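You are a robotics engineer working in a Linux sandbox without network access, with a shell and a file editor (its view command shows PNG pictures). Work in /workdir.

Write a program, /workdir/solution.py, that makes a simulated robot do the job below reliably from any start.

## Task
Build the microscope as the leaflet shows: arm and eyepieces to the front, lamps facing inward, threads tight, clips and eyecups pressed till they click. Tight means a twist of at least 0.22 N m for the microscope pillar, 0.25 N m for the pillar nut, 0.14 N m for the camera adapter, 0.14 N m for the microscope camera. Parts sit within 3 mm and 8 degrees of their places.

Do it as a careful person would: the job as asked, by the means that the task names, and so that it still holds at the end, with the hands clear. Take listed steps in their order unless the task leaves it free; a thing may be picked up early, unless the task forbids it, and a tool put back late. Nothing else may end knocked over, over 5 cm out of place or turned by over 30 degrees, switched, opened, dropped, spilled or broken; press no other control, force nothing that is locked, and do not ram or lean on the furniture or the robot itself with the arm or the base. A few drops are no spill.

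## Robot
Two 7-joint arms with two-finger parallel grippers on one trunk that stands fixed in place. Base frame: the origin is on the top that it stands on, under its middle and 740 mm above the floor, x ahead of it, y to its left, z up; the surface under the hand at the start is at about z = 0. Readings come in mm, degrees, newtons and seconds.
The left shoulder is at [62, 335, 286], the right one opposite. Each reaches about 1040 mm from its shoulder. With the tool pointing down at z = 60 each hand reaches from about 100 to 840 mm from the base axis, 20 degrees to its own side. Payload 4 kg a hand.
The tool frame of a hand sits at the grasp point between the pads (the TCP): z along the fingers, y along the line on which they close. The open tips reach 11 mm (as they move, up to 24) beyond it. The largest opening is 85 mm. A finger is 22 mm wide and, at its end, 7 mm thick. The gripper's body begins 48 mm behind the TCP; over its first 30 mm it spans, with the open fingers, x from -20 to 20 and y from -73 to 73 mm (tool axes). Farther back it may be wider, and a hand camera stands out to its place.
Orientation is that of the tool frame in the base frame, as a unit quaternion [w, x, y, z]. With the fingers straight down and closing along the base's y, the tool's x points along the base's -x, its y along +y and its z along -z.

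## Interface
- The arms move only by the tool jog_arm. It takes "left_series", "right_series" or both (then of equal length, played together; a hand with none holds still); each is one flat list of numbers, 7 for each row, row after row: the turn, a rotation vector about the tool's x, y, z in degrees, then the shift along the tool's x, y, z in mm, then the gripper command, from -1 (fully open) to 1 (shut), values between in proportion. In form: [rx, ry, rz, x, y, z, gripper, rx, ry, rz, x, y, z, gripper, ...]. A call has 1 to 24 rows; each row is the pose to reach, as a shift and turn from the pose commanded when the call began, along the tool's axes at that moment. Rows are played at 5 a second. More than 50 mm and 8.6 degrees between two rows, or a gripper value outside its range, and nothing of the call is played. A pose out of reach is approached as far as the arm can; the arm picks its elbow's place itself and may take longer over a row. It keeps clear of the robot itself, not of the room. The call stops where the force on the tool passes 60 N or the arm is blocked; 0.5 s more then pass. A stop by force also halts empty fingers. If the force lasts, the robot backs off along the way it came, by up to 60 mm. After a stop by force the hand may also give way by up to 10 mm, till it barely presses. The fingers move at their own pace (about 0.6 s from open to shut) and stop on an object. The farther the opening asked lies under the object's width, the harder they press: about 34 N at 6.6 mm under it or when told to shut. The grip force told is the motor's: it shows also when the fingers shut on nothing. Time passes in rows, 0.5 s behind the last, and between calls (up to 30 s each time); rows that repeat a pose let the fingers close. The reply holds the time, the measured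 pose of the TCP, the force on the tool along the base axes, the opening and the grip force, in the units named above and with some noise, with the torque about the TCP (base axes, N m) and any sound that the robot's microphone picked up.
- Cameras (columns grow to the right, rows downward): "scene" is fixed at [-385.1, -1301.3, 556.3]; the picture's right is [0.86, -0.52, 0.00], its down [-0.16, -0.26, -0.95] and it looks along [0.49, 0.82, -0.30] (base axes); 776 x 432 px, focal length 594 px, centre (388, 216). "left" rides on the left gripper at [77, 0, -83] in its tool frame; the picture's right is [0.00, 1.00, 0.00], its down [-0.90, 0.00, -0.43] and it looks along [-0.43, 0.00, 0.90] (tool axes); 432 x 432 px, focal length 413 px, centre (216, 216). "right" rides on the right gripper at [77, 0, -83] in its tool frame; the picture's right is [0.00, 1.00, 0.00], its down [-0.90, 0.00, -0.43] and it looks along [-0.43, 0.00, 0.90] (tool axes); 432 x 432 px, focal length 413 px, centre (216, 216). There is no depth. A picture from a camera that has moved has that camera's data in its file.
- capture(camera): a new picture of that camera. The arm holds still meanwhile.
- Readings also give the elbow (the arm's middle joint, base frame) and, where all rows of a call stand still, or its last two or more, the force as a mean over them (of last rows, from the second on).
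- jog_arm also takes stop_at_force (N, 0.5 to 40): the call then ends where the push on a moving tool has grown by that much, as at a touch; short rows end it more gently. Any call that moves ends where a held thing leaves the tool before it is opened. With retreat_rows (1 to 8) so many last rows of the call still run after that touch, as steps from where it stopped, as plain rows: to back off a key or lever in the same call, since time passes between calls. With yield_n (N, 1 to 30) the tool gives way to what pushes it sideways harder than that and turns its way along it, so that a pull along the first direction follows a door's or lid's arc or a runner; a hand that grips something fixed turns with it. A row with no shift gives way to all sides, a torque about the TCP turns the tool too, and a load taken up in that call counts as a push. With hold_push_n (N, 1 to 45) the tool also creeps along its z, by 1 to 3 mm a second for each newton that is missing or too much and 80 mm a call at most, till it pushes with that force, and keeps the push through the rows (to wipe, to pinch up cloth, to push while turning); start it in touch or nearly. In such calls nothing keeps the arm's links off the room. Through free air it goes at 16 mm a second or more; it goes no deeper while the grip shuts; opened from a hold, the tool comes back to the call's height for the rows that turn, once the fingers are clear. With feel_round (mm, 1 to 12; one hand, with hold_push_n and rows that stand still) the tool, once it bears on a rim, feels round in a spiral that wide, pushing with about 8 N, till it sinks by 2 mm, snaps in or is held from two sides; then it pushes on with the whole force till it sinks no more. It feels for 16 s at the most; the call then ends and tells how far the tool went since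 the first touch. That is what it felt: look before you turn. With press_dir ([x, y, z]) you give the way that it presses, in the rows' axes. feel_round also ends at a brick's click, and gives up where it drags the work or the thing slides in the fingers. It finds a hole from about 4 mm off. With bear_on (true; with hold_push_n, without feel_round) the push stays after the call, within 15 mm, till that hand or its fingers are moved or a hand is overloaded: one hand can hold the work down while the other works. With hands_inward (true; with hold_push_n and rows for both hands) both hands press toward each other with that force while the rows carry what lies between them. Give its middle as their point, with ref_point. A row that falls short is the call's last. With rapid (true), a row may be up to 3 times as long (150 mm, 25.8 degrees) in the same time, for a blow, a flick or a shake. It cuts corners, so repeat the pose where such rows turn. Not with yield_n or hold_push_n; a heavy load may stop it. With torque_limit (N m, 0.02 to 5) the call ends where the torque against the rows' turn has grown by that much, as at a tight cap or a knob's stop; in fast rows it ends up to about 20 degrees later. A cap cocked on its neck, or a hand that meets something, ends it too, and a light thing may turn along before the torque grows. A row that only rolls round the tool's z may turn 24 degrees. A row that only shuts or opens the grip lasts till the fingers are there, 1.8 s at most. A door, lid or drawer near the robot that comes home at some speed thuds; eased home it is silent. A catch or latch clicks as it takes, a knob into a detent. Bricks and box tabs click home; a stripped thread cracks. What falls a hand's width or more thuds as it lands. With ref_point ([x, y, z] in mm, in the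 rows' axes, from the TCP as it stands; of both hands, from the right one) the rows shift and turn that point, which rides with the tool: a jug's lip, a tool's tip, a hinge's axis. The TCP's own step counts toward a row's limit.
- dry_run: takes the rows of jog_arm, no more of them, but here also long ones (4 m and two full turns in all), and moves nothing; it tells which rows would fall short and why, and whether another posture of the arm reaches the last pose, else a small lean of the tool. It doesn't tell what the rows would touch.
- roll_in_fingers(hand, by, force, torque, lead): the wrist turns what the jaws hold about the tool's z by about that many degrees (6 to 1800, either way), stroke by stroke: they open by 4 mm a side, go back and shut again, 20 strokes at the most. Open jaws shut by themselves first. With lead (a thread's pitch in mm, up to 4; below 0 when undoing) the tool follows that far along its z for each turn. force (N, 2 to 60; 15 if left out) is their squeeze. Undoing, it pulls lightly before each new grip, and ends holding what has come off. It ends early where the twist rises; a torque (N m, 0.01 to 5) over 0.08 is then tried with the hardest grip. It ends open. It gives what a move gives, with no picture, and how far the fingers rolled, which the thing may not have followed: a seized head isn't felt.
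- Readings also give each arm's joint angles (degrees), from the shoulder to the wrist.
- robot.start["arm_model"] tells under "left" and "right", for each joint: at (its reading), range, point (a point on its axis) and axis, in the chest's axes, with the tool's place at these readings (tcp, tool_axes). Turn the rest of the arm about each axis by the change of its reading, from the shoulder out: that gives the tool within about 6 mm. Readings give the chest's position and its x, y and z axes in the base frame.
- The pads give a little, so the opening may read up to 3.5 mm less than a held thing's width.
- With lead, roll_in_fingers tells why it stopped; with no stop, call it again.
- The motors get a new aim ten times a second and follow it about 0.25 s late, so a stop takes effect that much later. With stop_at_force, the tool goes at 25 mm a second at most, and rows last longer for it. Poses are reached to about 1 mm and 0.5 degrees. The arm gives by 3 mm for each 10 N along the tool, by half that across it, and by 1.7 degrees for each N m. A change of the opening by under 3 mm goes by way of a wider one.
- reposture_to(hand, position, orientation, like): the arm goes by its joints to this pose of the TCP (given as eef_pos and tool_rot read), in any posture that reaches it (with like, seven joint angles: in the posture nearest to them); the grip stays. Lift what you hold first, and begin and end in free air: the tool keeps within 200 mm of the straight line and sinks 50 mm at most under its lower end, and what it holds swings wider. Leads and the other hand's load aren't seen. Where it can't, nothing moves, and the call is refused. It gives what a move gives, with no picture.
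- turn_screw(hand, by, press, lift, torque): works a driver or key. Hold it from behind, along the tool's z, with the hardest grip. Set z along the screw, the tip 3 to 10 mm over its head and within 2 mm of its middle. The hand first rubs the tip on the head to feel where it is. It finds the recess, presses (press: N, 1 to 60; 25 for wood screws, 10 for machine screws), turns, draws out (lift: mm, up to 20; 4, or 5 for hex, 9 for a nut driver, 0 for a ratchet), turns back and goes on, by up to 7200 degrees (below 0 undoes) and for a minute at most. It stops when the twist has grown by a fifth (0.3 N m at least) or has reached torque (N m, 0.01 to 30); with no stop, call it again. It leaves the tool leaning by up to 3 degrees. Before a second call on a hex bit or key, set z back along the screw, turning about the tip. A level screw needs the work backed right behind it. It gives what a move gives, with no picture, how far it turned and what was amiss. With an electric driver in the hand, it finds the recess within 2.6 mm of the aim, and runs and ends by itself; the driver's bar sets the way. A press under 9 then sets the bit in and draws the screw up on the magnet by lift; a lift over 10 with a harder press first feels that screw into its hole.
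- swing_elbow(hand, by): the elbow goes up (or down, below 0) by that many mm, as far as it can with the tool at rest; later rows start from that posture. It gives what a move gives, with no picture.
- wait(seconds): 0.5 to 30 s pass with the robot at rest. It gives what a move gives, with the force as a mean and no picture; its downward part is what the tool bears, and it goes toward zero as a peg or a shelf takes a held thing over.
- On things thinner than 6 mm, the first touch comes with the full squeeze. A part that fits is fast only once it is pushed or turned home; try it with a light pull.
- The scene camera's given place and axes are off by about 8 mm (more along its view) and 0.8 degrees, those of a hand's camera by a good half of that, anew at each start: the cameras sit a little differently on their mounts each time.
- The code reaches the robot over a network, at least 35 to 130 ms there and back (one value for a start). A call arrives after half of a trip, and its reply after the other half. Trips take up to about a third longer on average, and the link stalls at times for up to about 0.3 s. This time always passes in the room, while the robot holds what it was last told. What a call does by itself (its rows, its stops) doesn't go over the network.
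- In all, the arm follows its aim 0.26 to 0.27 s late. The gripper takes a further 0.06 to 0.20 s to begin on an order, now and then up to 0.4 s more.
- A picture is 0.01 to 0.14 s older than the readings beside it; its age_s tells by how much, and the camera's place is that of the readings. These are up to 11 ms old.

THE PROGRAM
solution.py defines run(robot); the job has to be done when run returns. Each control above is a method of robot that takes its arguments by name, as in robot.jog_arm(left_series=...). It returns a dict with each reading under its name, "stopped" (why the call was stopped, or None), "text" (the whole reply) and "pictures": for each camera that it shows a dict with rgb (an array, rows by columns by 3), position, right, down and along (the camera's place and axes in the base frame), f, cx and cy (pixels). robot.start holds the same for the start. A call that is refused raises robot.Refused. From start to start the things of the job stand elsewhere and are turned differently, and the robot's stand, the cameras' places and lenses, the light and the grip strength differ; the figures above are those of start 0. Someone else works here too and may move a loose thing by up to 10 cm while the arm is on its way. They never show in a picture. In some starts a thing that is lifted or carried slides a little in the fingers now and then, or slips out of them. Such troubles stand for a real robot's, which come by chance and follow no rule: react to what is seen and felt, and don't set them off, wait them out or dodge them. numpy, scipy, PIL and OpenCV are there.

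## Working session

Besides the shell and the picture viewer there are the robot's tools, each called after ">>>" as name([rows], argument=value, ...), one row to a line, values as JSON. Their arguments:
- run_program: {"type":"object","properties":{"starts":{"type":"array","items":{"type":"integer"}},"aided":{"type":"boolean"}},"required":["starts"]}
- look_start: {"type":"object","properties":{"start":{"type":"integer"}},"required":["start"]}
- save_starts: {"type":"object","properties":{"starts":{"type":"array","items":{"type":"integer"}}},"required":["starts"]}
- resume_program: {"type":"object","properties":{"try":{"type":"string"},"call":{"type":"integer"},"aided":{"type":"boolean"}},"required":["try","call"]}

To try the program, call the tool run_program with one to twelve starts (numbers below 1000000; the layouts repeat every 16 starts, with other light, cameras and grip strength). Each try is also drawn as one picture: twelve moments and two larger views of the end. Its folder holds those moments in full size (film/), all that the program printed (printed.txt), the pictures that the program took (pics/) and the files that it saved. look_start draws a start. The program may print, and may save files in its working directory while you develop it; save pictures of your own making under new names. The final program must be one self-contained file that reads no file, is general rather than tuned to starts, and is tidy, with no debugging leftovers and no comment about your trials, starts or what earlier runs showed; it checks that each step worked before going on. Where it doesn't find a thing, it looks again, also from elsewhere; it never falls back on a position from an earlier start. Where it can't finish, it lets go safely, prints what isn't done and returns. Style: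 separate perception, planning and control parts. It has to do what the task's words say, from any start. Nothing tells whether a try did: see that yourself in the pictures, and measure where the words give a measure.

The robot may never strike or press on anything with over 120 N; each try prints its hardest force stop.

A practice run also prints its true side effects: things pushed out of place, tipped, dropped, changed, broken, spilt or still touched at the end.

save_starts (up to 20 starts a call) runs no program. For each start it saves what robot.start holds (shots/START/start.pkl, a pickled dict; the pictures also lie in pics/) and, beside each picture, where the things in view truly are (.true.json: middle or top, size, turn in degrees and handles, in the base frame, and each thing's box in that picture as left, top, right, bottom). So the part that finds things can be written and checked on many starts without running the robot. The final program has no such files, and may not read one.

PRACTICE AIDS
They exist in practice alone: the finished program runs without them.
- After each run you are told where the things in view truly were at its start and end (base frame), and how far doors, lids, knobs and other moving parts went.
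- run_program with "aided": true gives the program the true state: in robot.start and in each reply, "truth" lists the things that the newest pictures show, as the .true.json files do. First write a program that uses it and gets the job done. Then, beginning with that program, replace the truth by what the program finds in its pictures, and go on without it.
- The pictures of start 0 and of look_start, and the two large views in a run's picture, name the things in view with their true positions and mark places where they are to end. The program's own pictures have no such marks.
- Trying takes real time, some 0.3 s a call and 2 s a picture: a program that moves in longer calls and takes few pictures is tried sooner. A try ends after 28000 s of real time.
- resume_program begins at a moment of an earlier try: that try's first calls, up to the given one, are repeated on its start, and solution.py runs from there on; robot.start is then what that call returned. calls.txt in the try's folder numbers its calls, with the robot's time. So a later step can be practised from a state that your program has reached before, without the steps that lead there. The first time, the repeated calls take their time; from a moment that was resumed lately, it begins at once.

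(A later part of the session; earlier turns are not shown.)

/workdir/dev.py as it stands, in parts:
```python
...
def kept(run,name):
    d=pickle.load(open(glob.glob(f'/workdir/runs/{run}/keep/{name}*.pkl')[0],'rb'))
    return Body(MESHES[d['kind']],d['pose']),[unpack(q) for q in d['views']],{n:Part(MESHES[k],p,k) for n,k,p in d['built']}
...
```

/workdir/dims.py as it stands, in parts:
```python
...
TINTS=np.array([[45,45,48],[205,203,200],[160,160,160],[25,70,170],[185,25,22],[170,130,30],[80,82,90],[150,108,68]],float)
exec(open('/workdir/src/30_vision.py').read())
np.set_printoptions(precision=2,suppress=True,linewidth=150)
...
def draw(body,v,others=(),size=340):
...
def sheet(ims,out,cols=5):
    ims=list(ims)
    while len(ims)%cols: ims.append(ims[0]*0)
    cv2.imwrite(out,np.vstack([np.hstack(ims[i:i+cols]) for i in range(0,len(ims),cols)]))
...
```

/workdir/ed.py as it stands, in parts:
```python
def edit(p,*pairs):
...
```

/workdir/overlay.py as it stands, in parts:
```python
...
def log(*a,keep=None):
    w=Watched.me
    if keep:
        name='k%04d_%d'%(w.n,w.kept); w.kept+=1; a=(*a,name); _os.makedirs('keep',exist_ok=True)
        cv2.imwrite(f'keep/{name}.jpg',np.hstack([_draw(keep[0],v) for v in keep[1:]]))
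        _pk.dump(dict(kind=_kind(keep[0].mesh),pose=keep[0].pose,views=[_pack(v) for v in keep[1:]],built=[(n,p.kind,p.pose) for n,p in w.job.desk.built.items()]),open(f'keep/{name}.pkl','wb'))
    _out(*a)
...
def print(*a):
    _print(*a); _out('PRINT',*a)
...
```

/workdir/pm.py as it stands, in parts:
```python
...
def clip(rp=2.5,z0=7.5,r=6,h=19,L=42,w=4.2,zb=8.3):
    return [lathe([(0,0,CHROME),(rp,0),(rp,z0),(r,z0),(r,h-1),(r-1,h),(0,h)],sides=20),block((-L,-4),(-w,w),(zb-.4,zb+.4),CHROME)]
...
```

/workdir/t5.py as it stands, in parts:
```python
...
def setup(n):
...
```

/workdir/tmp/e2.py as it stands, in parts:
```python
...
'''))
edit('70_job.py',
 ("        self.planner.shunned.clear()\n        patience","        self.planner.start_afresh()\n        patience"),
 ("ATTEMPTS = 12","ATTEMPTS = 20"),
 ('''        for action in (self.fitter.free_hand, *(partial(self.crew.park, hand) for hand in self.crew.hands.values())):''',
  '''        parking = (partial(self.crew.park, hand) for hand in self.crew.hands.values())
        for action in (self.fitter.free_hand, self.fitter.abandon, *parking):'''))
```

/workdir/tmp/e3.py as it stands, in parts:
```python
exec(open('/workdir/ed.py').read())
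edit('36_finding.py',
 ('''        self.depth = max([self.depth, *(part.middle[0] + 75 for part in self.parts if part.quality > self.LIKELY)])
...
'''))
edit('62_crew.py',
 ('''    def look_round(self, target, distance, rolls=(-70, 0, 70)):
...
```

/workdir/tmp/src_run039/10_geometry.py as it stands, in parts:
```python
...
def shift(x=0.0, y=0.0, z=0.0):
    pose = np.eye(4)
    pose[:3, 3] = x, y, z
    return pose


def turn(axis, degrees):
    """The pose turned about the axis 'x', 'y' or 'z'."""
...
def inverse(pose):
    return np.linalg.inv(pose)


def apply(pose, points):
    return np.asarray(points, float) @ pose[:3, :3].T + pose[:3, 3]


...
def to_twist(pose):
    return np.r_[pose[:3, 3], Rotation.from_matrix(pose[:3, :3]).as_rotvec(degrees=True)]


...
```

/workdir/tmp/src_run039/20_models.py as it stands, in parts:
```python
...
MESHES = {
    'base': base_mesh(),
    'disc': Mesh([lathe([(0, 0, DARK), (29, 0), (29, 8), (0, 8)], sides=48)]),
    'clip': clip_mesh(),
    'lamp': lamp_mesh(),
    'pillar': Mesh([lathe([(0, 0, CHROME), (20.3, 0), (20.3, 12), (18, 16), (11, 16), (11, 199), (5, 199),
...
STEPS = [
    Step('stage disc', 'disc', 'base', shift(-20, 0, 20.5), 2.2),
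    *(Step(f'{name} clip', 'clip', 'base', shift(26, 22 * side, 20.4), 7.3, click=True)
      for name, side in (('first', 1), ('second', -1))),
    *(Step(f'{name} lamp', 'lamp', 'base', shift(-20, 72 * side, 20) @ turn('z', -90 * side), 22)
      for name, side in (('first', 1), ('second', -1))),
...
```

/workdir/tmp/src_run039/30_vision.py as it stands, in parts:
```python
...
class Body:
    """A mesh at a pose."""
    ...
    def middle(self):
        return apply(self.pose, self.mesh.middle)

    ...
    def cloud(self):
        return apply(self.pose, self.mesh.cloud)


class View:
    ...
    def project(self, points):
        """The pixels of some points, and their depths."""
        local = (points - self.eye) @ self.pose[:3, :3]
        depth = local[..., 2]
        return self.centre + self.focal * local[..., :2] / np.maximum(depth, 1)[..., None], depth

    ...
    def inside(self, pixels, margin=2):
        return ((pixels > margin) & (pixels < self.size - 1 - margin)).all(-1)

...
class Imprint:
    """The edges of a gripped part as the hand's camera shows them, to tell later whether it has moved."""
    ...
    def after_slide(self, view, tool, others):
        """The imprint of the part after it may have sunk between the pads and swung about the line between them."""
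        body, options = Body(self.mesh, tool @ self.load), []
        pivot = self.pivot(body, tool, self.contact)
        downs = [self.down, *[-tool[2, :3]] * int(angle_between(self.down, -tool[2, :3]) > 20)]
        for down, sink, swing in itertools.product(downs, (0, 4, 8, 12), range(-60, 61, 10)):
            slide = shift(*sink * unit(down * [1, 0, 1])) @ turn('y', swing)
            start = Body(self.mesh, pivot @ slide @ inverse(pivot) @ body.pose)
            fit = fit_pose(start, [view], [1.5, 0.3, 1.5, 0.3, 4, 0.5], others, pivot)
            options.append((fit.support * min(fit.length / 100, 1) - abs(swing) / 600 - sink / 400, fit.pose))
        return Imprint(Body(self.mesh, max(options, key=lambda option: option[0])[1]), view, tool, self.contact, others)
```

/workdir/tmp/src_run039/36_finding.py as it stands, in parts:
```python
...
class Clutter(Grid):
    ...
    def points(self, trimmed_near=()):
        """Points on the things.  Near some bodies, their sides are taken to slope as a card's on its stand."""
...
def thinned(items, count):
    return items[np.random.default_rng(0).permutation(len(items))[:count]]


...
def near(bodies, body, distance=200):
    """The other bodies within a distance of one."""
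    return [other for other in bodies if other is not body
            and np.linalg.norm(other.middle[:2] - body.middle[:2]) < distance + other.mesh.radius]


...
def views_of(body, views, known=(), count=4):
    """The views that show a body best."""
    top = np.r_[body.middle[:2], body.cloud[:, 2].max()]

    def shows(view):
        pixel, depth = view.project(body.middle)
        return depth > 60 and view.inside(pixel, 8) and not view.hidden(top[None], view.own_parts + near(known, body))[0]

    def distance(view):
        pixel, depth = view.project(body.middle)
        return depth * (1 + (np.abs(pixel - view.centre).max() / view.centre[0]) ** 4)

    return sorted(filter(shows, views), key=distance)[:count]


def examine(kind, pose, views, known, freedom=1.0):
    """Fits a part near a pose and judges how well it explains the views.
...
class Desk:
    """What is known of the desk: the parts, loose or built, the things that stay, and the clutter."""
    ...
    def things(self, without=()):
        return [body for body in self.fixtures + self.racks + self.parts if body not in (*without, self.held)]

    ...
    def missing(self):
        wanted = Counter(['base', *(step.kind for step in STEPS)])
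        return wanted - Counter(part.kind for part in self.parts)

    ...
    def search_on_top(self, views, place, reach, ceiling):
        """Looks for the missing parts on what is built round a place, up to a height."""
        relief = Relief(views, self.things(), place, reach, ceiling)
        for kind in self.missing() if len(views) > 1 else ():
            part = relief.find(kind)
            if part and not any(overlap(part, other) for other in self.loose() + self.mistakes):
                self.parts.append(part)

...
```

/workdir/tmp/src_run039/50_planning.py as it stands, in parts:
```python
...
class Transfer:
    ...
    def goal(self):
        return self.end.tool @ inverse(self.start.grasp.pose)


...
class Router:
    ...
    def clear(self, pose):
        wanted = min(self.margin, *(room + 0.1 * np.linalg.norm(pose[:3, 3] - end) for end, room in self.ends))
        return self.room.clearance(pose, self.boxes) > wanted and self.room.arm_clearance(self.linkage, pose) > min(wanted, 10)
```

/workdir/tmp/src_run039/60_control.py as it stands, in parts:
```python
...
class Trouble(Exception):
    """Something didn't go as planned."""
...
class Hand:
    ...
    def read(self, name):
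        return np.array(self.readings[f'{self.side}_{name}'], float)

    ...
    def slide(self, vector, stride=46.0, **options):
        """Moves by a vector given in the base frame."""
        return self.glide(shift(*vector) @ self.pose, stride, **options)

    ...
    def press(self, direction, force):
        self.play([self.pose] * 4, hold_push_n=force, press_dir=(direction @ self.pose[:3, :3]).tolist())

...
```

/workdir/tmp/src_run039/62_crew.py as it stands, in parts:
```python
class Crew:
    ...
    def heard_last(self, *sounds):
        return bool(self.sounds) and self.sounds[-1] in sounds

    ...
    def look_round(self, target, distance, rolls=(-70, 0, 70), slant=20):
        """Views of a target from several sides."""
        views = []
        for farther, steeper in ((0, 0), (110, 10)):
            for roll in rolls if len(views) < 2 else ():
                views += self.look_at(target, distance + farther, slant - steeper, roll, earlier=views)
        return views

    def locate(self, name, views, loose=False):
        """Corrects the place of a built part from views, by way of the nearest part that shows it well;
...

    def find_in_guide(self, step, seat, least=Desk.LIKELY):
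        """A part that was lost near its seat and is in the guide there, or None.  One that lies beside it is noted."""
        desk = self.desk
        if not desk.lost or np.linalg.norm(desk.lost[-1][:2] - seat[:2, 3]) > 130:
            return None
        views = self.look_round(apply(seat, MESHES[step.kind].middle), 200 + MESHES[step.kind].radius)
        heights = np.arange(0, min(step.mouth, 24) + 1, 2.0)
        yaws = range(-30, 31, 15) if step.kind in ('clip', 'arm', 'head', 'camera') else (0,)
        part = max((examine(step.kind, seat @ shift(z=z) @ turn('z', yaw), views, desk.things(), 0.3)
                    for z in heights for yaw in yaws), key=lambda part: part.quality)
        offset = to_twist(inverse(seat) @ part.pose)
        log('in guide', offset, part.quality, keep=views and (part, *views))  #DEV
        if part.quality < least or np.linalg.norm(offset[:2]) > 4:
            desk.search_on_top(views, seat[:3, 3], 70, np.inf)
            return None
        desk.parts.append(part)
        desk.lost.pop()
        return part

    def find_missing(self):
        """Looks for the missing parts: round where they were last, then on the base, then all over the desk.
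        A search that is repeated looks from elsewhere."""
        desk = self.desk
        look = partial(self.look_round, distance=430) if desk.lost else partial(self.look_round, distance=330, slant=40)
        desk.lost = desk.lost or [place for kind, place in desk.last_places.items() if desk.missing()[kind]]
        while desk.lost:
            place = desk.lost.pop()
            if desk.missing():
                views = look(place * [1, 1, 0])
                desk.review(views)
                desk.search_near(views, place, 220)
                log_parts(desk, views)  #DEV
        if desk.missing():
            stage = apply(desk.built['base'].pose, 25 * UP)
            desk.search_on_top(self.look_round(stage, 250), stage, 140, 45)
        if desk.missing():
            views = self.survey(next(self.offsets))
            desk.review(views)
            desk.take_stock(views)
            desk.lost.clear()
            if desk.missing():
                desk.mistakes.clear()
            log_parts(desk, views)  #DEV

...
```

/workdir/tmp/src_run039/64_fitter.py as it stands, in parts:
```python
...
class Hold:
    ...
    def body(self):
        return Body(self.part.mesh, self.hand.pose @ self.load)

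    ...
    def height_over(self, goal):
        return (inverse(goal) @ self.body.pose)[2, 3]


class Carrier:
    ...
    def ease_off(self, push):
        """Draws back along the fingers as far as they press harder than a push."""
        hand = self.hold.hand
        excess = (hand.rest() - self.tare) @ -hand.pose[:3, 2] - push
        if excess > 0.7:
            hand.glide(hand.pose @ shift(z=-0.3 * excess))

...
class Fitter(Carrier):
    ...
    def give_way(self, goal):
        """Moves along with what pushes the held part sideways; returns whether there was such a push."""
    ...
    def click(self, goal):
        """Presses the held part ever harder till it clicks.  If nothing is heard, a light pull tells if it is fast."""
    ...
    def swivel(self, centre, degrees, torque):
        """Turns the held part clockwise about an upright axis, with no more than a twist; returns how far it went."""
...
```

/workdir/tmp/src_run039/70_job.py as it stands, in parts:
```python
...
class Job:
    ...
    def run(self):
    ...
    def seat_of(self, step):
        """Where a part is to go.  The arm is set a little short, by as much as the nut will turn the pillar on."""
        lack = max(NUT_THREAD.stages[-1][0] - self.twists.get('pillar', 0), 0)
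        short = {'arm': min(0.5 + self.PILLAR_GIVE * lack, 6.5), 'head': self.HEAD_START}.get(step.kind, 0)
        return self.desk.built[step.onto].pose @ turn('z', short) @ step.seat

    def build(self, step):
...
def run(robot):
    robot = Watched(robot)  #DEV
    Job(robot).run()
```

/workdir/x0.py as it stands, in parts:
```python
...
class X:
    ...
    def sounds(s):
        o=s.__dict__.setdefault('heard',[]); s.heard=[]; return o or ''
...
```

```bash
cd /workdir && for r in 112 120; do sed -n '/sleeve does not come/,$p' runs/039_start$r/log.txt | cut -c1-170 | head -12; echo; done; sed -n '/===== fit the second eyecup/,$p' runs/039_start122/log.txt | cut -c1-200 | head -80
```

```text
 923   1237 PRINT Trying to fit the riser sleeve: the sleeve does not come to its seat.
 948   1272 in guide [-0.  0.  0. -0.  0. -0.] 0.00 k0948_65
 948   1272 relief sleeve [435.3  -36.76  55.94] 70.36 0.16 0.05 k0948_66
 963   1304 parts; missing ['sleeve'] racks 2 cpu 116 head 397,-268,0 L0 q0.76 | eyecup 391,-372,0 L0 q0.84 | arm 448,51,0 L0 q0.72 | zoom 63,-159,0 L0 q0.74 | eyecup 297
 984   1349 relief sleeve [ 359.23 -236.74   65.74] 26.39 0.15 0.03 k0984_67
1032   1402 no passage left True left hand would fall short: row 23 (row 23: the arm would meet the robot's body; short by 24.0 mm and 4.0 degrees; no clear posture reach
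1033   1407 short left 32.28 5.05 [115.2  -9.9  -4.4 124.4  44.4  48.  -78.9] ight_width: 85.1
right_finger_force: 0.0
right_joint angles: [-49.2, 13.3, 40.1, 85.5, -8.8, 84.4, 9.1]
right_elbow: [120.6, -413.9, 691.3]
left joints allow a turn about the tool's z of: [0.0, -100.0]
chest position: [-0.1, 0.0, 285.8]

1009   1336 PRINT Trying to fit the riser sleeve: the sleeve does not come to its seat.
1033   1361 in guide [ 0.  0.  0.  0. -0.  0.] 0.00 k1033_69
1033   1361 relief sleeve [ 363.55 -608.66   37.27] 94.05 0.12 0.03 k1033_70
1045   1384 parts; missing ['sleeve'] racks 2 cpu 133 head 328,-716,0 L0 q0.77 | arm 398,-397,0 L0 q0.70 | zoom 27,-633,0 L0 q0.72 | eyecup 339,-841,0 L0 q0.80 | eyepiece
1058   1411 relief sleeve [ 341.24 -649.97   66.33] 26.87 0.02 0.01 k1058_71
1074   1436 untwist left [440.1 321.4 412.6] 290.00 [ 32.2 -16.8  42.7 110.6 -20.8  54.3  55.2]
1077   1443 short left 33.41 4.40 [ 17.8  -0.4 -34.5 110.7  41.   48.3 -74.8] ht_width: 85.3
right_finger_force: 0.0
right_joint angles: [-55.8, 12.3, 31.8, 85.0, -6.9, 84.4, 7.8]
right_elbow: [105.0, -408.6, 693.3]
left joints allow a turn about the tool's z of: [250.0, -100.0]
chest position: [-0.1, 0.0, 285.8]

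1565   2240 ===== fit the second eyecup real 2460 cpu 111
1568   2240 plan eyecup right grip 0 tilt 15 az 0 len 12.66 cost 2.27
1573   2247 seen eyecup [-0.28  0.15  0.   -0.    0.    0.  ] 0.65 k1573_125
1586   2262 grip 35.50 30.3 [ 0.01  0.   -0.12] [ 0.35 -0.27  0.1   0.04  0.18 -0.17]
1588   2263 in hand [-0.1  -0.17  0.44  0.49 -0.28 -0.  ] 0.52 k1588_126
1593   2272 hold 0.39 34.60 k1593_127
1598   2275 hold 0.35 34.60 k1598_128
1598   2275 locate viewing head [ 0.77  0.52 -0.    0.    0.   -0.16] 0.70 1288 k1598_129
1604   2284   lower 0.40 True [ 0.18 -0.1   4.    0.07  0.01 -0.17]
1606   2287   force [-0.84  0.6   2.6 ] at [-0.4  -0.28  3.15  0.18 -0.15 -0.15]
1612   2292 hold 0.38 34.60 k1612_130
1616   2295 hold 0.36 34.60 k1616_131
1616   2295 locate viewing head [-0.01 -0.17 -0.    0.    0.    0.63] 0.69 1310 k1616_132
1627   2308   lower 0.40 True [ 0.21  0.25  3.46  0.13 -0.14 -0.34]
1629   2310   force [-0.51 -0.12 -0.12] at [ 1.16  0.65  1.92  0.13 -0.14 -0.34]
1630   2312   lower 0.40 False [ 0.81  0.11  0.64  0.13 -0.14 -0.34]
1631   2313   force [-0.75 -0.11  0.65] at [ 0.77  0.17  0.71  0.13 -0.14 -0.34]
1632   2315   SOUND snap
1632   2315   lower -3.00 True [ 0.09  0.01 -0.51  0.01  0.   -0.14]
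1634   2317   force [-1.97 -0.61  4.05] at [ 0.55  0.09 -0.65 -0.1   0.12 -0.29]
1636   2319   force [-0.68 -0.26  4.22] at [ 0.23 -0.17 -0.72  0.02 -0.04 -0.27]
1637   2321   lower -3.72 True [ 0.22 -0.11 -0.65  0.01 -0.09 -0.19]
1639   2324   force [-1.15 -0.55  4.47] at [ 0.11 -0.16 -0.8   0.02 -0.04 -0.27]
1642   2325 hold 0.20 34.60 k1642_133
1642   2325 slid [-0.38 -1.14  1.14  0.65 -0.36  0.01] 0.52 0.36 k1642_134
1642   2325 PRINT The eyecup has slid in the fingers by 2 mm and 1 degrees.
1642   2325 PRINT Trying to fit the second eyecup: the eyecup sits badly in the fingers.
1664   2354 in guide [ 0.03 -1.06  0.3   0.47 -0.39  0.47] 0.59 k1664_135
1666   2354 plan eyecup right grip 0 tilt 25 az 0 len 12.58 cost 1.20
1682   2373 grip 35.90 30.6 [-0.65  0.12  2.54] [ 0.3   0.77 -0.61 -0.34 -0.12 -0.06]
1684   2374 in hand [ 0.58  0.38  0.07  0.24  0.15 -0.  ] 0.45 k1684_136
1685   2376   force [1.74 0.19 1.96] at [-0.73 -0.66  0.23  0.26 -0.19  0.2 ]
1687   2378   lower -3.00 True [-0.55 -0.33  0.3   0.12 -0.13  0.17]
1689   2380   force [ 1.31 -1.61  2.04] at [-0.45 -0.19  0.08 -0.01 -0.2   0.24]
1691   2382   force [-0.84 -0.11  2.34] at [-0.08 -0.35  0.04  0.27  0.07  0.29]
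1692   2384   lower -3.00 True [-0.03 -0.57  0.02  0.23 -0.03  0.3 ]
1694   2386   force [-0.3   0.1   3.68] at [-0.01 -0.63  0.17  0.31 -0.06  0.23]
1696   2389   force [-0.18  0.13  3.45] at [-0.01 -0.73  0.17  0.31 -0.06  0.23]
1698   2392   force [ 0.54 -0.6   5.97] at [-0.06 -0.64  0.02  0.08  0.03  0.27]
1700   2394   force [ 0.31 -0.69  6.91] at [ 0.08 -0.84  0.02  0.08  0.03  0.27]
1702   2397   force [ 0.5  -0.63  9.9 ] at [ 0.31 -1.08 -0.28  0.18 -0.13  0.3 ]
1704   2399   force [ 0.59 -0.75 12.68] at [ 0.28 -1.52 -0.13  0.31 -0.06  0.23]
1706   2402   force [ 0.81 -1.37 14.64] at [ 0.74 -1.68 -0.29  0.18 -0.13  0.3 ]
1709   2405   force [ 1.42 -1.25 16.7 ] at [ 1.24 -2.27 -0.79  0.18 -0.13  0.3 ]
1714   2412 PRINT Trying to fit the second eyecup: the eyecup does not click.
1737   2438 in guide [ 0.72 -4.63 -1.03  2.76 -0.91  2.72] 0.62 k1737_137
1737   2438 relief eyecup [ 216.77 -445.92  292.7 ] 110.56 0.30 0.13 k1737_138
1749   2472 parts; missing [] racks 2 cpu 142 eyecup 300,-428,46 L95 q0.37
1759   2492 no viewpoint [ 293.54 -433.49   44.7 ] 220.36 20 70 inf
1759   2492 parts; missing [] racks 2 cpu 150 eyecup 291,-439,45 L86 q0.37
1759   2492 plan NONE
1759   2492 plan NONE
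1759   2492 plan NONE
1759   2492 plan NONE
1759   2492 plan NONE
1759   2492 plan NONE
1759   2492 plan NONE
1759   2492 plan NONE
1759   2492 PRINT Trying to fit the second eyecup: no hand can bring the eyecup to its place from where it lay.
1768   2513 no viewpoint [ 283.81 -442.07   45.34] 220.36 20 70 inf
1768   2513 parts; missing [] racks 2 cpu 163 eyecup 280,-438,39 L59 q0.44
1768   2513 plan NONE
1768   2513 plan NONE
1768   2513 plan NONE
1768   2513 plan NONE
1768   2513 plan NONE
1768   2513 plan NONE
1768   2513 plan NONE
1768   2513 plan NONE
1768   2513 PRINT Trying to fit the second eyecup: no hand can bring the eyecup to its place from where it lay.
1773   2532 no viewpoint [ 277.43 -432.29   42.88] 220.36 20 0 4.25
1773   2532 no viewpoint [ 277.43 -432.29   42.88] 220.36 20 70 inf
1788   2554 parts; missing ['eyecup'] racks 2 cpu 181 
1788   2554 PRINT Trying to fit the second eyecup: the eyecup is not where it seemed to be.
1802   2580 in guide [ 0.45 -4.6  -0.88  2.71 -0.88  2.67] 0.60 k1802_139
1802   2580 relief eyecup [ 216.46 -444.95  292.7 ] 110.16 0.30 0.13 k1802_140
1815   2610 parts; missing ['eyecup'] racks 2 cpu 203 
1830   2641 relief eyecup [ 295.64 -499.12   42.06] 64.98 0.13 0.03 k1830_141
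1943   2781 parts; missing ['eyecup'] racks 2 cpu 238 
1943   2781 PRINT Trying to fit the second eyecup: the eyecup is not to be seen.
```

```bash
cd /workdir && sed -n '/===== fit the second eyepiece/,/fit the first eyecup/p' runs/039_start118/log.txt | cut -c1-170 | head -70; grep -h ' slid \[' runs/03[5-9]*/log.txt | wc -l;  grep ' has slid' runs/03[5-9]*/log.txt | awk '{print $5, $12, $15}' | sort | tr '\n' ';'
```

```text
1331   1948 ===== fit the second eyepiece real 2109 cpu 78
1334   1948 plan eyepiece left grip 0 tilt 0 az 0 len 19.60 cost 1.57
1338   1957 seen eyepiece [ 0.49 -0.33  0.    0.    0.   -0.  ] 0.75 k1338_106
1351   1973 grip 30.10 30.2 [ 0.2  -0.16  0.09] [-0.16  0.11  0.29  0.    0.   -0.  ]
1353   1974 in hand [ 0.39  0.38 -0.85 -0.62 -0.07 -0.  ] 0.52 k1353_107
1358   1983 hold 0.85 30.10 k1358_108
1363   1987 hold 0.88 30.10 k1363_109
1363   1987 locate viewing head [ 1.22  1.21  0.    0.    0.   -1.54] 0.69 1634 k1363_110
1370   1995   lower 19.50 True [-0.4  -0.93 25.55 -0.05  0.07 -0.25]
1372   1998   force [-0.36 -1.4  -0.57] at [-0.65 -0.51 23.73 -0.01 -0.11 -0.33]
1374   2001   lower 19.50 False [-0.24 -1.18 19.11 -0.01 -0.11 -0.33]
1375   2002   force [-0.23 -1.27 -0.24] at [-0.32 -1.11 19.11 -0.01 -0.11 -0.33]
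1377   2005   lower 4.00 False [-0.53 -0.66  4.42 -0.05 -0.21 -0.29]
1378   2006   force [ 0.11 -1.51 -0.33] at [-0.59 -1.03  4.41 -0.01 -0.11 -0.33]
1380   2008   lower -3.00 True [-0.24 -0.96  3.41  0.09 -0.26 -0.27]
1382   2011   force [0.21 0.28 3.57] at [-0.07 -1.04  3.26  0.23 -0.2  -0.33]
1383   2012   force [0.44 0.27 3.6 ] at [-0.07 -1.04  3.26  0.23 -0.2  -0.33]
1384   2014   lower -3.00 True [-0.15 -1.11  3.12  0.15 -0.13 -0.21]
1386   2016   force [-0.22 -0.27  3.22] at [-0.13 -1.08  3.12  0.11 -0.22 -0.17]
1388   2017 hold 0.64 30.10 k1388_111
1389   2018   force [ 0.09 -0.36  3.24] at [-0.01 -1.09  3.05  0.11 -0.22 -0.17]
1390   2020   lower -3.00 True [-0.15 -0.85  3.13  0.09 -0.26 -0.27]
1392   2023   force [ 0.99 -2.18  2.97] at [-0.17 -0.61  3.21 -0.04 -0.32 -0.21]
1394   2025   force [ 0.73 -2.12  2.9 ] at [-0.29 -0.59  3.14 -0.04 -0.32 -0.21]
1396   2027   lower -3.00 True [-0.2  -0.87  3.13  0.15 -0.13 -0.21]
1398   2030   force [-0.3  -0.98  4.36] at [ 0.13 -0.93  2.98 -0.01 -0.11 -0.33]
1399   2031   force [-0.25 -1.05  4.31] at [ 0.13 -0.93  2.98 -0.01 -0.11 -0.33]
1400   2032   lower -3.00 True [-0.09 -0.92  3.05  0.19 -0.03 -0.25]
1402   2034   force [ 0.35 -1.19  3.94] at [-0.03 -0.8   2.99  0.04 -0.29 -0.41]
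1405   2036 hold 0.64 30.10 k1405_112
1406   2038   force [ 0.28 -1.18  4.25] at [-0.03 -0.8   2.99  0.04 -0.29 -0.41]
1408   2040   lower -3.00 True [ 0.26 -1.11  2.97  0.15 -0.13 -0.21]
1410   2043   force [-0.21  0.97  6.11] at [ 0.67 -1.55  2.81  0.23 -0.2  -0.33]
1411   2044   force [-0.13  0.79  6.21] at [ 0.67 -1.55  2.81  0.23 -0.2  -0.33]
1412   2045   lower -3.00 True [ 0.43 -1.4   2.96  0.09 -0.26 -0.27]
1414   2048   force [ 1.03 -0.51  5.36] at [ 0.33 -1.21  2.9   0.09 -0.26 -0.27]
1416   2050   force [ 1.27 -0.41  5.81] at [ 0.33 -1.21  2.9   0.09 -0.26 -0.27]
1418   2052   lower -3.00 True [ 0.23 -1.31  2.96  0.19 -0.03 -0.25]
1420   2055   force [0.41 0.6  6.22] at [ 0.75 -1.65  2.73  0.13 -0.17 -0.31]
1422   2056 hold 0.61 30.10 k1422_113
1423   2057   force [-0.14  0.5   5.99] at [ 0.85 -1.83  2.66  0.13 -0.17 -0.31]
1424   2058   lower -3.00 True [ 0.6  -1.65  2.88  0.09 -0.26 -0.27]
1426   2061   force [2.04 0.43 6.9 ] at [ 0.39 -1.7   2.82  0.05 -0.36 -0.23]
1427   2062 PRINT Trying to fit the second eyepiece: the eyepiece does not come to its seat.
1453   2095 in guide [-1.63 -0.66  2.4   1.6  -1.47  1.56] 0.64 k1453_114
1458   2104 plan eyepiece left grip 0 tilt 0 az 0 len 19.60 cost 0.80
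1477   2128 grip 29.90 30.0 [ 0.29 -0.39  0.58] [-0.53 -0.25  0.16  0.17 -0.25 -0.33]
1479   2129 in hand [-0.05  0.17  0.27  0.18 -0.17  0.01] 0.22 k1479_115
1480   2131   force [0.35 0.16 0.5 ] at [ 0.2  -0.35  2.4   1.42 -1.58  0.35]
1481   2132   lower -3.00 True [ 0.11 -0.47  2.39  1.39 -1.48  0.36]
1483   2134   force [0.5  0.45 3.28] at [ 0.28 -0.75  2.24  1.29 -1.51  0.4 ]
1492   2144 after [ 0.34 -0.64 -1.24  0.18  0.1  -0.  ] 0.62 442 k1492_116
1492   2144 ===== fit the first eyecup real 2347 cpu 84
69
The by and;The by and;The by and;The by and;The by and;The by and;The by and;The by and;The by and;The by and;The by and;The by and;The by and;The by and;The by and;The by and;The by and;The by and;The by and;The by and;The by and;The by and;The by and;The by and;The by and;The by and;The by and;The by and;The by and;The by and;The by and;The by and;The by and;The by and;The by and;The by and;The by and;The by and;adapter 3 0;adapter 3 0;adapter 4 1;adapter 8 5;arm 3 3;camera 11 1;camera 3 1;camera 4 0;camera 4 0;camera 4 0;camera 4 0;camera 7 0;camera 7 0;camera 7 0;camera 7 1;eyecup 2 1;eyecup 2 1;eyecup 5 3;eyepiece 1 11;eyepiece 3 1;eyepiece 3 1;eyepiece 3 2;eyepiece 3 3;eyepiece 4 3;head 3 1;head 7 2;nut 3 3;relay 2 1;relay 3 0;zoom 3 0;zoom 3 0;
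```

```bash
cd /workdir && grep -ho 'The [a-z]* has slid.*' runs/03[3-9]*/log.txt | awk '{a[$2]=a[$2]" "$9"/"$12} END{for(k in a) print k":"a[k]}' | sort; cat > tmp/v5.py <<'EOF'
exec(open('/workdir/dev.py').read())
ims=[]
for R,a,b,c in (('039_start112','k0815_51','k0821_53','k0948_65'),('039_start120','k0930_61','k0935_63','k1033_69')):
    for k in (a,b):
        B,V,_=kept(R,k); ims.append(draw(B,V[0],pad=40))
    B,V,_=kept(R,c); ims+= [draw(B,v,pad=30) for v in V[:2]]
sheet(ims,cols=4)
EOF
OMP_NUM_THREADS=1 timeout 200 python3 tmp/v5.py
```

```text
adapter: 8/5 3/0 3/0 4/1
arm: 12/20 3/3 4/2 7/2
camera: 4/0 7/0 7/0 7/1 7/0 4/0 3/1 4/0 11/1 4/0
clip: 1/18 1/14 2/9 2/3 0/3
collar: 4/1
disc: 2/1
eyecup: 5/3 2/1 2/1
eyepiece: 3/1 1/11 3/2 3/1 3/3 4/3
head: 3/1 4/1 2/4 4/2 7/2
lamp: 3/0 13/1 5/3 13/0 8/25 1/2 1/2 4/2 2/4 4/1 6/5 4/3 2/4 13/39 2/3
nut: 2/2 1/8 3/3 2/7 1/7
pillar: 2/1 5/0
relay: 3/0 2/1 1/1
sleeve: 13/3 9/1 2/1 12/1
zoom: 14/1 3/0 3/0
```

View /workdir/tmp/a.png

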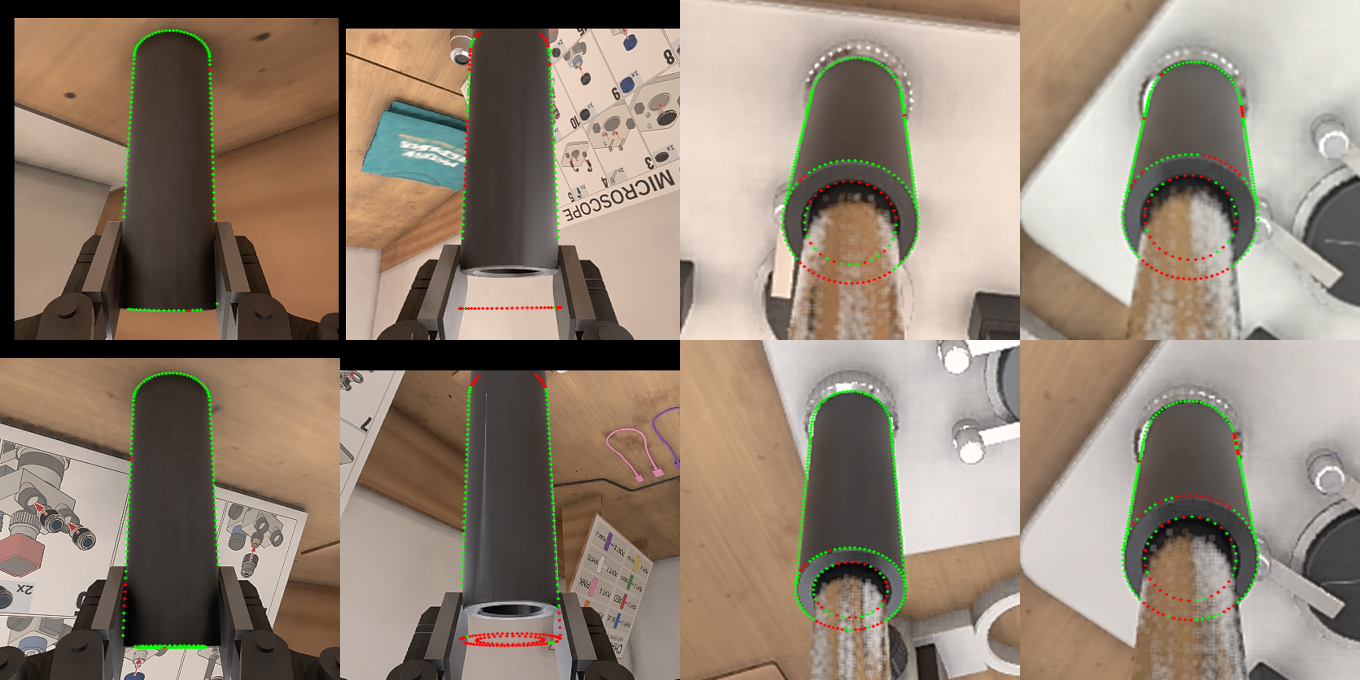

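```bash
cd /workdir && cat > tmp/e4.py <<'EOF'
exec(open('/workdir/ed.py').read())
edit('30_vision.py',
 ('''        for down, sink, swing in itertools.product(downs, (0, 4, 8, 12), range(-60, 61, 10)):''',
  '''        sinks = np.arange(0, np.clip(0.6 * self.mesh.radius, 13, 33), 4)
        for down, sink, swing in itertools.product(downs, sinks, range(-60, 61, 10)):'''),
 ("- abs(swing) / 600 - sink / 400","- abs(swing) / 600 - sink / 500"))
edit('36_finding.py',
 ('''    top = np.r_[body.middle[:2], body.cloud[:, 2].max()]

    def shows(view):
        pixel, depth = view.project(body.middle)
        return depth > 60 and view.inside(pixel, 8) and not view.hidden(top[None], view.own_parts + near(known, body))[0]
''','''    points, others = body.cloud, near(known, body)
    top = np.vstack([np.r_[body.middle[:2], points[:, 2].max()], thinned(points[points[:, 2] > points[:, 2].max() - 2], 10)])

    def shows(view):
        pixel, depth = view.project(body.middle)
        if depth < 60 or not view.inside(pixel, 8):
            return False
        hidden = view.hidden(top, view.own_parts + others)
        return not hidden[0] or hidden.mean() < 0.65
'''))
edit('62_crew.py',
 (('    def find_in_guide(self','    def find_missing('),
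 '''    def find_in_guide(self, step, least=Desk.LIKELY):
        """A part that was lost near its seat and is in the guide there, or None.  One that lies beside it is noted."""
        desk, bearer, mesh = self.desk, self.desk.built[step.onto], MESHES[step.kind]
        seat = bearer.pose @ step.seat
        if np.linalg.norm(desk.last_places.get(step.kind, np.inf) - seat[:3, 3] * [1, 1, 0]) == np.inf:
            return None
        views = self.look_round(apply(seat, mesh.middle), 200 + mesh.radius)
        self.locate(step.onto, views, loose=True)
        seat = bearer.pose @ step.seat
        heights = np.arange(0, min(step.mouth, 24) + 1, 2.0)
        yaws = range(-30, 31, 15) if step.kind in ('clip', 'arm', 'head', 'camera') else (0,)
        part = max((examine(step.kind, seat @ shift(z=z) @ turn('z', yaw), views, desk.things(), 0.3)
                    for z in heights for yaw in yaws), key=lambda part: part.quality)
        offset = to_twist(inverse(seat) @ part.pose)
        log('in guide', offset, part.quality, keep=views and (part, *views))  #DEV
        if part.quality < least or np.linalg.norm(offset[:2]) > 5:
            desk.search_on_top(views, seat[:3, 3], 70, np.inf)
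            return None
        desk.parts.append(part)
        desk.lost.pop()
        return part

'''))
EOF
cat ed.py; grep -n 'lost' src/*.py | grep -v '"""'
```

```text
def edit(p,*pairs):
    p='/workdir/src/'+p; s=open(p).read()
    for a,b in pairs:
        if isinstance(a,tuple):
            assert s.count(a[0])==1,(p,a[0],s.count(a[0])); i=s.index(a[0]); j=s.index(a[1],i+1) if a[1] else len(s); s=s[:i]+b+s[j:]
        else:
            assert s.count(a)==1,(p,a,s.count(a)); s=s.replace(a,b)
    open(p,'w').write(s)
src/36_finding.py:486:        self.lost, self.mistakes, self.doubted, self.base_in_doubt = [], [], [], False
src/36_finding.py:607:        self.lost.append(part.middle)
src/62_crew.py:260:        if not desk.lost or np.linalg.norm(desk.lost[-1][:2] - seat[:2, 3]) > 130:
src/62_crew.py:273:        desk.lost.pop()
src/62_crew.py:280:        look = partial(self.look_round, distance=430) if desk.lost else partial(self.look_round, distance=330, slant=40)
src/62_crew.py:281:        desk.lost = desk.lost or [place for kind, place in desk.last_places.items() if desk.missing()[kind]]
src/62_crew.py:282:        while desk.lost:
src/62_crew.py:283:            place = desk.lost.pop()
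src/62_crew.py:296:            desk.lost.clear()
src/62_crew.py:312:            self.desk.lost.pop()
src/64_fitter.py:160:        if self.desk.lost or gap(station.pose, part.pose)[0] > 5:
src/70_job.py:96:        if desk.missing()[step.kind] or desk.lost:
```

```bash
cd /workdir && python3 - <<'EOF'
s=open('tmp/e4.py').read()
s=s.replace("""        if np.linalg.norm(desk.last_places.get(step.kind, np.inf) - seat[:3, 3] * [1, 1, 0]) == np.inf:""","""        if desk.lost and np.linalg.norm(desk.lost[-1][:2] - seat[:2, 3]) > 130:""").replace("        desk.lost.pop()\n","        del desk.lost[-1:]\n")
s+='''
edit('70_job.py',
 (("    def build(self, step):","        goal = self.take_up"),
 """    def build(self, step):
        fitter, desk = self.fitter, self.desk
        part = self.crew.find_in_guide(step) if desk.missing()[step.kind] else None
        if part and part.quality > Desk.SURE and self.is_home(step, part, 1.5):
            desk.built[step.name] = part
            return
        if desk.missing()[step.kind] or desk.lost:
            self.crew.find_missing()
"""),
 ("""    def bring(self, step):""","""    def is_home(self, step, part, tolerance):
        \\"\\"\\"Whether a part that is seen in its guide needs no more work.\\"\\"\\"
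        fast = not step.thread and (not step.click or self.crew.clicked)
        return fast and (inverse(self.seat_of(step)) @ part.pose)[2, 3] < tolerance

    def bring(self, step):"""),
 ("""        fitter = self.fitter
        for yaws in""","""        fitter = self.fitter
        self.crew.sounds.clear()
        for yaws in"""),
 ("self.crew.heard_last('snap', 'click')","self.crew.clicked"),
 ("""        found = self.crew.find_in_guide(step, part.pose, 0.3)
        if found is None or (inverse(part.pose) @ found.pose)[2, 3] > 2.5:""",
 """        found = self.crew.find_in_guide(step, 0.3)
        if found is None or self.height_in_guide(step, found) > 2.5:"""))
edit('70_job.py',
 (("    def is_home(self","    def bring(self"),"""    def height_in_guide(self, step, part):
        return (inverse(self.seat_of(step)) @ part.pose)[2, 3]

    def is_home(self, step, part):
        \\"\\"\\"Whether a part that is seen in its guide surely needs no more work.\\"\\"\\"
        fastened = not step.thread and (not step.click or self.crew.clicked)
        return fastened and part.quality > Desk.SURE and self.height_in_guide(step, part) < 1.5

"""),
 ("if part and part.quality > Desk.SURE and self.is_home(step, part, 1.5):","if part and self.is_home(step, part):"),
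 ("self.crew.heard_last('pop')","self.crew.popped"))
edit('62_crew.py',
 ("""    def heard_last(self, *sounds):
        return bool(self.sounds) and self.sounds[-1] in sounds
""","""    @property
    def clicked(self):
        return bool(self.sounds) and not self.popped

    @property
    def popped(self):
        return self.sounds[-1:] == ['pop']
"""))
edit('64_fitter.py',
 ("""            if height < rest - 6:
                break
""","""            if height < rest - 6:
                break
            if self.crew.clicked and height < rest + 4:
                return
"""),
 (("    def click(self, goal):","    def swivel("),
 """    def click(self, goal):
        \\"\\"\\"Presses the held part ever harder till it clicks.  If nothing is heard, a light pull tells whether
        a clip is fast.  An eyecup would take its eyepiece along, so its depth has to tell.\\"\\"\\"
        hold, hand = self.hold, self.hold.hand
        for force in (4, 6, 8, 10, 12, 15, 18):
            if self.crew.clicked:
                return
            hand.press(-goal[:3, 2], force)
            self.give_way(goal)
        if not self.crew.clicked:
            self.ease_off(0)
            if hold.part.kind == 'clip':
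                fast = hand.slide(2.5 * goal[:3, 2], 0.4, stop_at_force=2)
                hand.press(-goal[:3, 2], 8)
            else:
                fast = hold.height_over(goal) < 1.5
            if not fast:
                raise Trouble(f'the {hold.part.kind} does not click')
            self.crew.sounds.clear()

"""))
'''
open('tmp/e4.py','w').write(s)
EOF
python3 tmp/e4.py; grep -n 'heard_last' src/*.py; grep -h 'in guide' runs/03[5-9]*/log.txt | cut -c1-100 | awk '{print $(NF-1)}' | sort -n | tr '\n' ' '; grep -h 'SOUND' runs/03[8-9]*/log.txt | awk '{print $NF}' | sort | uniq -c
```

```text
0.00 0.00 0.00 0.00 0.00 0.00 0.00 0.00 0.07 0.08 0.10 0.11 0.32 0.35 0.39 0.42 0.53 0.59 0.60 0.62 0.62 0.63 0.64 0.67 0.84       3 pop
     89 snap
      1 thud
```

```bash
cd /workdir && grep 'in guide' runs/03[5-9]*/log.txt | cut -c1-140; cat > tmp/v6.py <<'EOF'
exec(open('/workdir/t5.py').read().split("if __name__")[0])
import re,subprocess
def log(*a,**k): print('   ',*a)
L=subprocess.run("grep 'in guide' /workdir/runs/03[5-9]*/log.txt",shell=True,capture_output=True,text=True).stdout.splitlines()
for l in L:
    R_=l.split('/')[3]; k=l.split()[-1]
    if not k.startswith('k'): continue
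    try: B,V,built=kept(R_,k)
    except Exception as e: print(R_,k,'no data'); continue
    job,out,desc=setup(int(R_.split('start')[1])%16); d=job.desk; d.built=built; d.parts=list(built.values()); d.racks=[]
    step=next(s for s in STEPS if s.name not in built); job.crew.look_round=lambda *a,**k:V; d.search_on_top=lambda *a:None
    print(R_,k,step.name,len(V))
    try: job.crew.find_in_guide(step)
    except Trouble as e: print('    TROUBLE',e)
EOF
OMP_NUM_THREADS=1 timeout 500 python3 tmp/v6.py
```

```text
runs/035_start68/log.txt: 380    532 in guide [ 2.42  0.19 -0.   -0.    0.    1.78] 0.53 k0380_26
runs/035_start73/log.txt:1738   1727 in guide [ 0.12 -0.41  4.    0.   -0.    0.  ] 0.67 k1738_40
runs/036_start74/log.txt:1603   2295 in guide [ 1.58 -0.05  2.41 -1.15  0.07 -1.12] 0.07 k1603_121
runs/036_start74/log.txt:2326   3325 in guide [ 1.56  0.02  2.37 -0.92  0.05 -0.89] 0.08 k2326_122
runs/036_start75/log.txt: 189    275 in guide [ 0.42 -0.57 -0.   -0.   -0.    0.  ] 0.42 k0189_3
runs/036_start75/log.txt: 272    403 in guide [ 0.36 -0.6  -0.   -0.    0.   -0.  ] 0.63 k0272_9
runs/036_start78/log.txt: 357    499 in guide [ -0.83   6.73   8.    -0.     0.   -24.77] 0.39 k0357_17
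runs/037_start91/log.txt: 325    383 in guide [-3.18  7.62  0.   -0.   -0.   26.57] 0.35 k0325_15
runs/038_start103/log.txt: 202    266 in guide [ 0.81 -0.99  2.    0.    0.    0.  ] 0.32 k0202_3
runs/038_start99/log.txt:1446   2074 in guide [ 0.26  1.06  1.64  3.06 -0.09  3.05] 0.10 k1446_120
runs/038_start99/log.txt:1484   2140 in guide [-0.44  1.22  0.75  2.6   0.14  2.6 ] 0.11 k1484_122
runs/039_start112/log.txt: 948   1272 in guide [-0.  0.  0. -0.  0. -0.] 0.00 k0948_65
runs/039_start112/log.txt:1506   2125 in guide [-0.  0.  0. -0.  0. -0.] 0.00 k1506_70
runs/039_start112/log.txt:1895   2718 in guide [-0.  0.  0. -0.  0. -0.] 0.00 k1895_74
runs/039_start118/log.txt:1453   2095 in guide [-1.63 -0.66  2.4   1.6  -1.47  1.56] 0.64 k1453_114
runs/039_start120/log.txt:1033   1361 in guide [ 0.  0.  0.  0. -0.  0.] 0.00 k1033_69
runs/039_start120/log.txt:1211   1638 in guide [ 0.  0.  0.  0. -0.  0.] 0.00 k1211_72
runs/039_start120/log.txt:1391   1898 in guide [ 0.  0.  0.  0. -0.  0.] 0.00 k1391_75
runs/039_start120/log.txt:1570   2157 in guide [ 0.  0.  0.  0. -0.  0.] 0.00 k1570_78
runs/039_start120/log.txt:1760   2413 in guide [ 0.  0.  0.  0. -0.  0.] 0.00 k1760_81
runs/039_start122/log.txt:1664   2354 in guide [ 0.03 -1.06  0.3   0.47 -0.39  0.47] 0.59 k1664_135
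runs/039_start122/log.txt:1737   2438 in guide [ 0.72 -4.63 -1.03  2.76 -0.91  2.72] 0.62 k1737_137
runs/039_start122/log.txt:1802   2580 in guide [ 0.45 -4.6  -0.88  2.71 -0.88  2.67] 0.60 k1802_139
runs/039_start122/log.txt:2031   3049 in guide [ 0.74 -4.6  -0.82  2.59 -0.89  2.55] 0.62 k2031_142
runs/039_start125/log.txt: 262    361 in guide [  0.45   0.28   0.    -0.     0.   -12.99] 0.84 k0262_13
035_start68 k0380_26 first lamp 3
    locate base [ 0.09 -0.06  0.   -0.    0.    0.04] 0.6553125924323064 1181
    in guide [ 2.38  0.15 -0.   -0.    0.    1.73] 0.5317214558512622
035_start73 k1738_40 pillar 3
    locate base [ 0.34 -0.14 -0.   -0.    0.   -0.3 ] 0.8838145469855296 522
    in guide [-0.23  0.15  4.    0.   -0.    0.  ] 0.666943861261876
036_start74 k1603_121 second eyepiece 3
    locate viewing head [ 0.43  0.06 -0.    0.   -0.   -1.51] 0.5849549875582548 1903
    in guide [ 1.83 -0.54  2.13  0.86  0.03  0.86] 0.07348945222203551
036_start74 k2326_122 second eyepiece 3
    locate viewing head [ 0.46 -0.11 -0.    0.   -0.   -1.51] 0.5843852272789195 1907
    in guide [ 1.81 -0.73  2.13  0.25  0.11  0.25] 0.07841508428999122
036_start75 k0189_3 stage disc 3
    locate base [ 0.05 -0.13  0.   -0.    0.    0.04] 0.7492359822963043 1795
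    in guide [ 0.38 -0.43 -0.   -0.   -0.    0.  ] 0.4214407738931891
036_start75 k0272_9 stage disc 3
    locate base [ 0.21 -0.08  0.   -0.    0.    0.06] 0.7203509231106664 1798
    in guide [ 0.18 -0.49 -0.   -0.    0.   -0.  ] 0.6274811458271196
036_start78 k0357_17 second clip 3
    locate base [-0.01 -0.8   0.   -0.    0.   -0.02] 0.7347173950470333 1726
    in guide [ -0.78   7.52   8.    -0.    -0.   -24.72] 0.3917843844434884
037_start91 k0325_15 second clip 3
    locate base [ 0.29  0.14 -0.   -0.   -0.    0.13] 0.7324268629655117 1664
    in guide [-3.5   7.42  0.   -0.   -0.   26.38] 0.3518695732025649
038_start103 k0202_3 stage disc 3
    locate base [-0.1  -0.22 -0.    0.   -0.   -0.01] 0.8001241047359171 1473
    in guide [ 0.9  -0.78  2.    0.    0.    0.  ] 0.32392920073702175
038_start99 k1446_120 second eyepiece 3
    locate viewing head [-0.56  0.41 -0.    0.   -0.    0.14] 0.6260368269079923 2045
    in guide [ 0.59  0.76  1.32  2.99 -0.08  2.99] 0.10366446256784019
038_start99 k1484_122 second eyepiece 3
    locate viewing head [-0.47  0.49 -0.    0.   -0.    0.18] 0.6258432934901059 2048
    in guide [ 0.63  0.93  1.28  2.99 -0.01  2.99] 0.10694633491431094
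039_start112 k0948_65 riser sleeve 3
    locate base [ 0.11  0.05  0.   -0.    0.   -0.05] 0.8263720213766278 647
    in guide [-0.07  0.07 -0.   -0.    0.    0.  ] 0.7311985773890108
039_start112 k1506_70 riser sleeve 3
    locate base [ 0.16 -0.14  0.   -0.    0.   -0.11] 0.8766835820848305 628
    in guide [-0.41  0.24 -0.   -0.    0.   -0.  ] 0.7354044817010529
039_start112 k1895_74 riser sleeve 3
    locate base [ 0.07 -0.01  0.   -0.    0.   -0.09] 0.8522453134386113 644
    in guide [-0.37  0.17 -0.   -0.    0.   -0.  ] 0.7235663680821439
039_start118 k1453_114 second eyepiece 3
    locate viewing head [-3.42 -0.61  0.    0.   -0.    0.97] 0.5175484044933188 2221
    in guide [ 1.54  0.23  0.56  0.62 -2.6   0.6 ] 0.650069575429401
039_start120 k1033_69 riser sleeve 3
    locate base [0.05 0.51 0.   0.   0.   0.08] 0.8877108413304735 693
    in guide [-0.38 -0.39 -0.   -0.    0.    0.  ] 0.8031206999268055
039_start120 k1211_72 riser sleeve 3
    locate base [0.17 0.36 0.   0.   0.   0.08] 0.8942478955005545 695
    in guide [-0.38 -0.3  -0.   -0.    0.    0.  ] 0.798745204098819
039_start120 k1391_75 riser sleeve 3
    locate base [0.23 0.37 0.   0.   0.   0.08] 0.8801242254923849 677
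    in guide [-0.36 -0.36 -0.   -0.    0.    0.  ] 0.7967974960987213
039_start120 k1570_78 riser sleeve 3
    locate base [0.08 0.35 0.   0.   0.   0.06] 0.8919819061358946 667
    in guide [-0.39 -0.27 -0.   -0.    0.    0.  ] 0.8003265189314525
039_start120 k1760_81 riser sleeve 3
    locate base [0.1  0.29 0.   0.   0.   0.08] 0.8836478343125314 686
    in guide [-0.46 -0.35 -0.   -0.    0.    0.  ] 0.8096208120321203
039_start122 k1664_135 second eyecup 3
    locate viewing head [-0.44 -0.44  0.    0.    0.    0.59] 0.6056323626269128 1682
    in guide [ 0.11  0.04  0.22  0.04 -0.4   0.04] 0.5952337604788182
039_start122 k1737_137 second eyecup 3
    locate viewing head [-0.42 -0.83 -0.   -0.   -0.    3.47] 0.5968538349448118 1827
    in guide [-0.36  0.05  0.08  0.18 -0.64  0.18] 0.5842294852879956
039_start122 k1802_139 second eyecup 3
    locate viewing head [-0.73 -0.82 -0.    0.    0.    3.41] 0.5948475011444495 1813
    in guide [-0.33 -0.    0.04  0.26 -0.62  0.26] 0.5925937912151531
039_start122 k2031_142 second eyecup 3
    locate viewing head [-0.59 -0.78  0.   -0.    0.    3.44] 0.591351656776196 1812
    in guide [-0.22  0.01  0.16  0.12 -0.63  0.12] 0.5966256544519877
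039_start125 k0262_13 first clip 3
    locate base [ 0.23  0.12 -0.    0.   -0.   -0.06] 0.7766174634441471 1718
    in guide [  0.19   0.19   0.     0.    -0.   -12.92] 0.8369383022833167
```

```bash
cd /workdir && cat > tmp/v7.py <<'EOF'
exec(open('/workdir/dev.py').read())
import subprocess
ims=[]
for f in sorted(glob.glob('/workdir/runs/03[7-9]*/log.txt')):
    R=f.split('/')[3]; last=None
    for l in open(f):
        w=l.split()
        if len(w)>3 and w[2]=='hold': last=w[-1]
        if len(w)>3 and w[2:4]==['in','hand']: first=w[-1]
        if len(w)>3 and w[2]=='slid':
            B0,V0,_=kept(R,first); B,V,_=kept(R,last); kind=[k for k,m in MESHES.items() if m is B.mesh][0]
            if kind not in A: continue
            t0=V0[0].own_parts[0].pose; t1=V[0].own_parts[0].pose
            contact=apply(inverse(B0.pose)@t0,[0,0,12.]); I=Imprint(B0,V0[0],t0,contact,[]); t=time.time(); J=I.after_slide(V[0],t1,[])
            print(R,last,kind,' '.join(w[3:-1]),'->',to_twist(inverse(I.load)@J.load),'%.2f %.1fs'%(J.support,time.time()-t),flush=True)
            ims.append(draw(Body(B.mesh,t1@J.load),V[0],pad=25,size=260))
sheet(ims,cols=6)
EOF
OMP_NUM_THREADS=1 timeout 500 python3 tmp/v7.py sleeve pillar zoom lamp arm head camera
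```

```text
Traceback (most recent call last):
  File "/workdir/tmp/v7.py", line 12, in <module>
    if kind not in A: continue
                   ^
NameError: name 'A' is not defined
```

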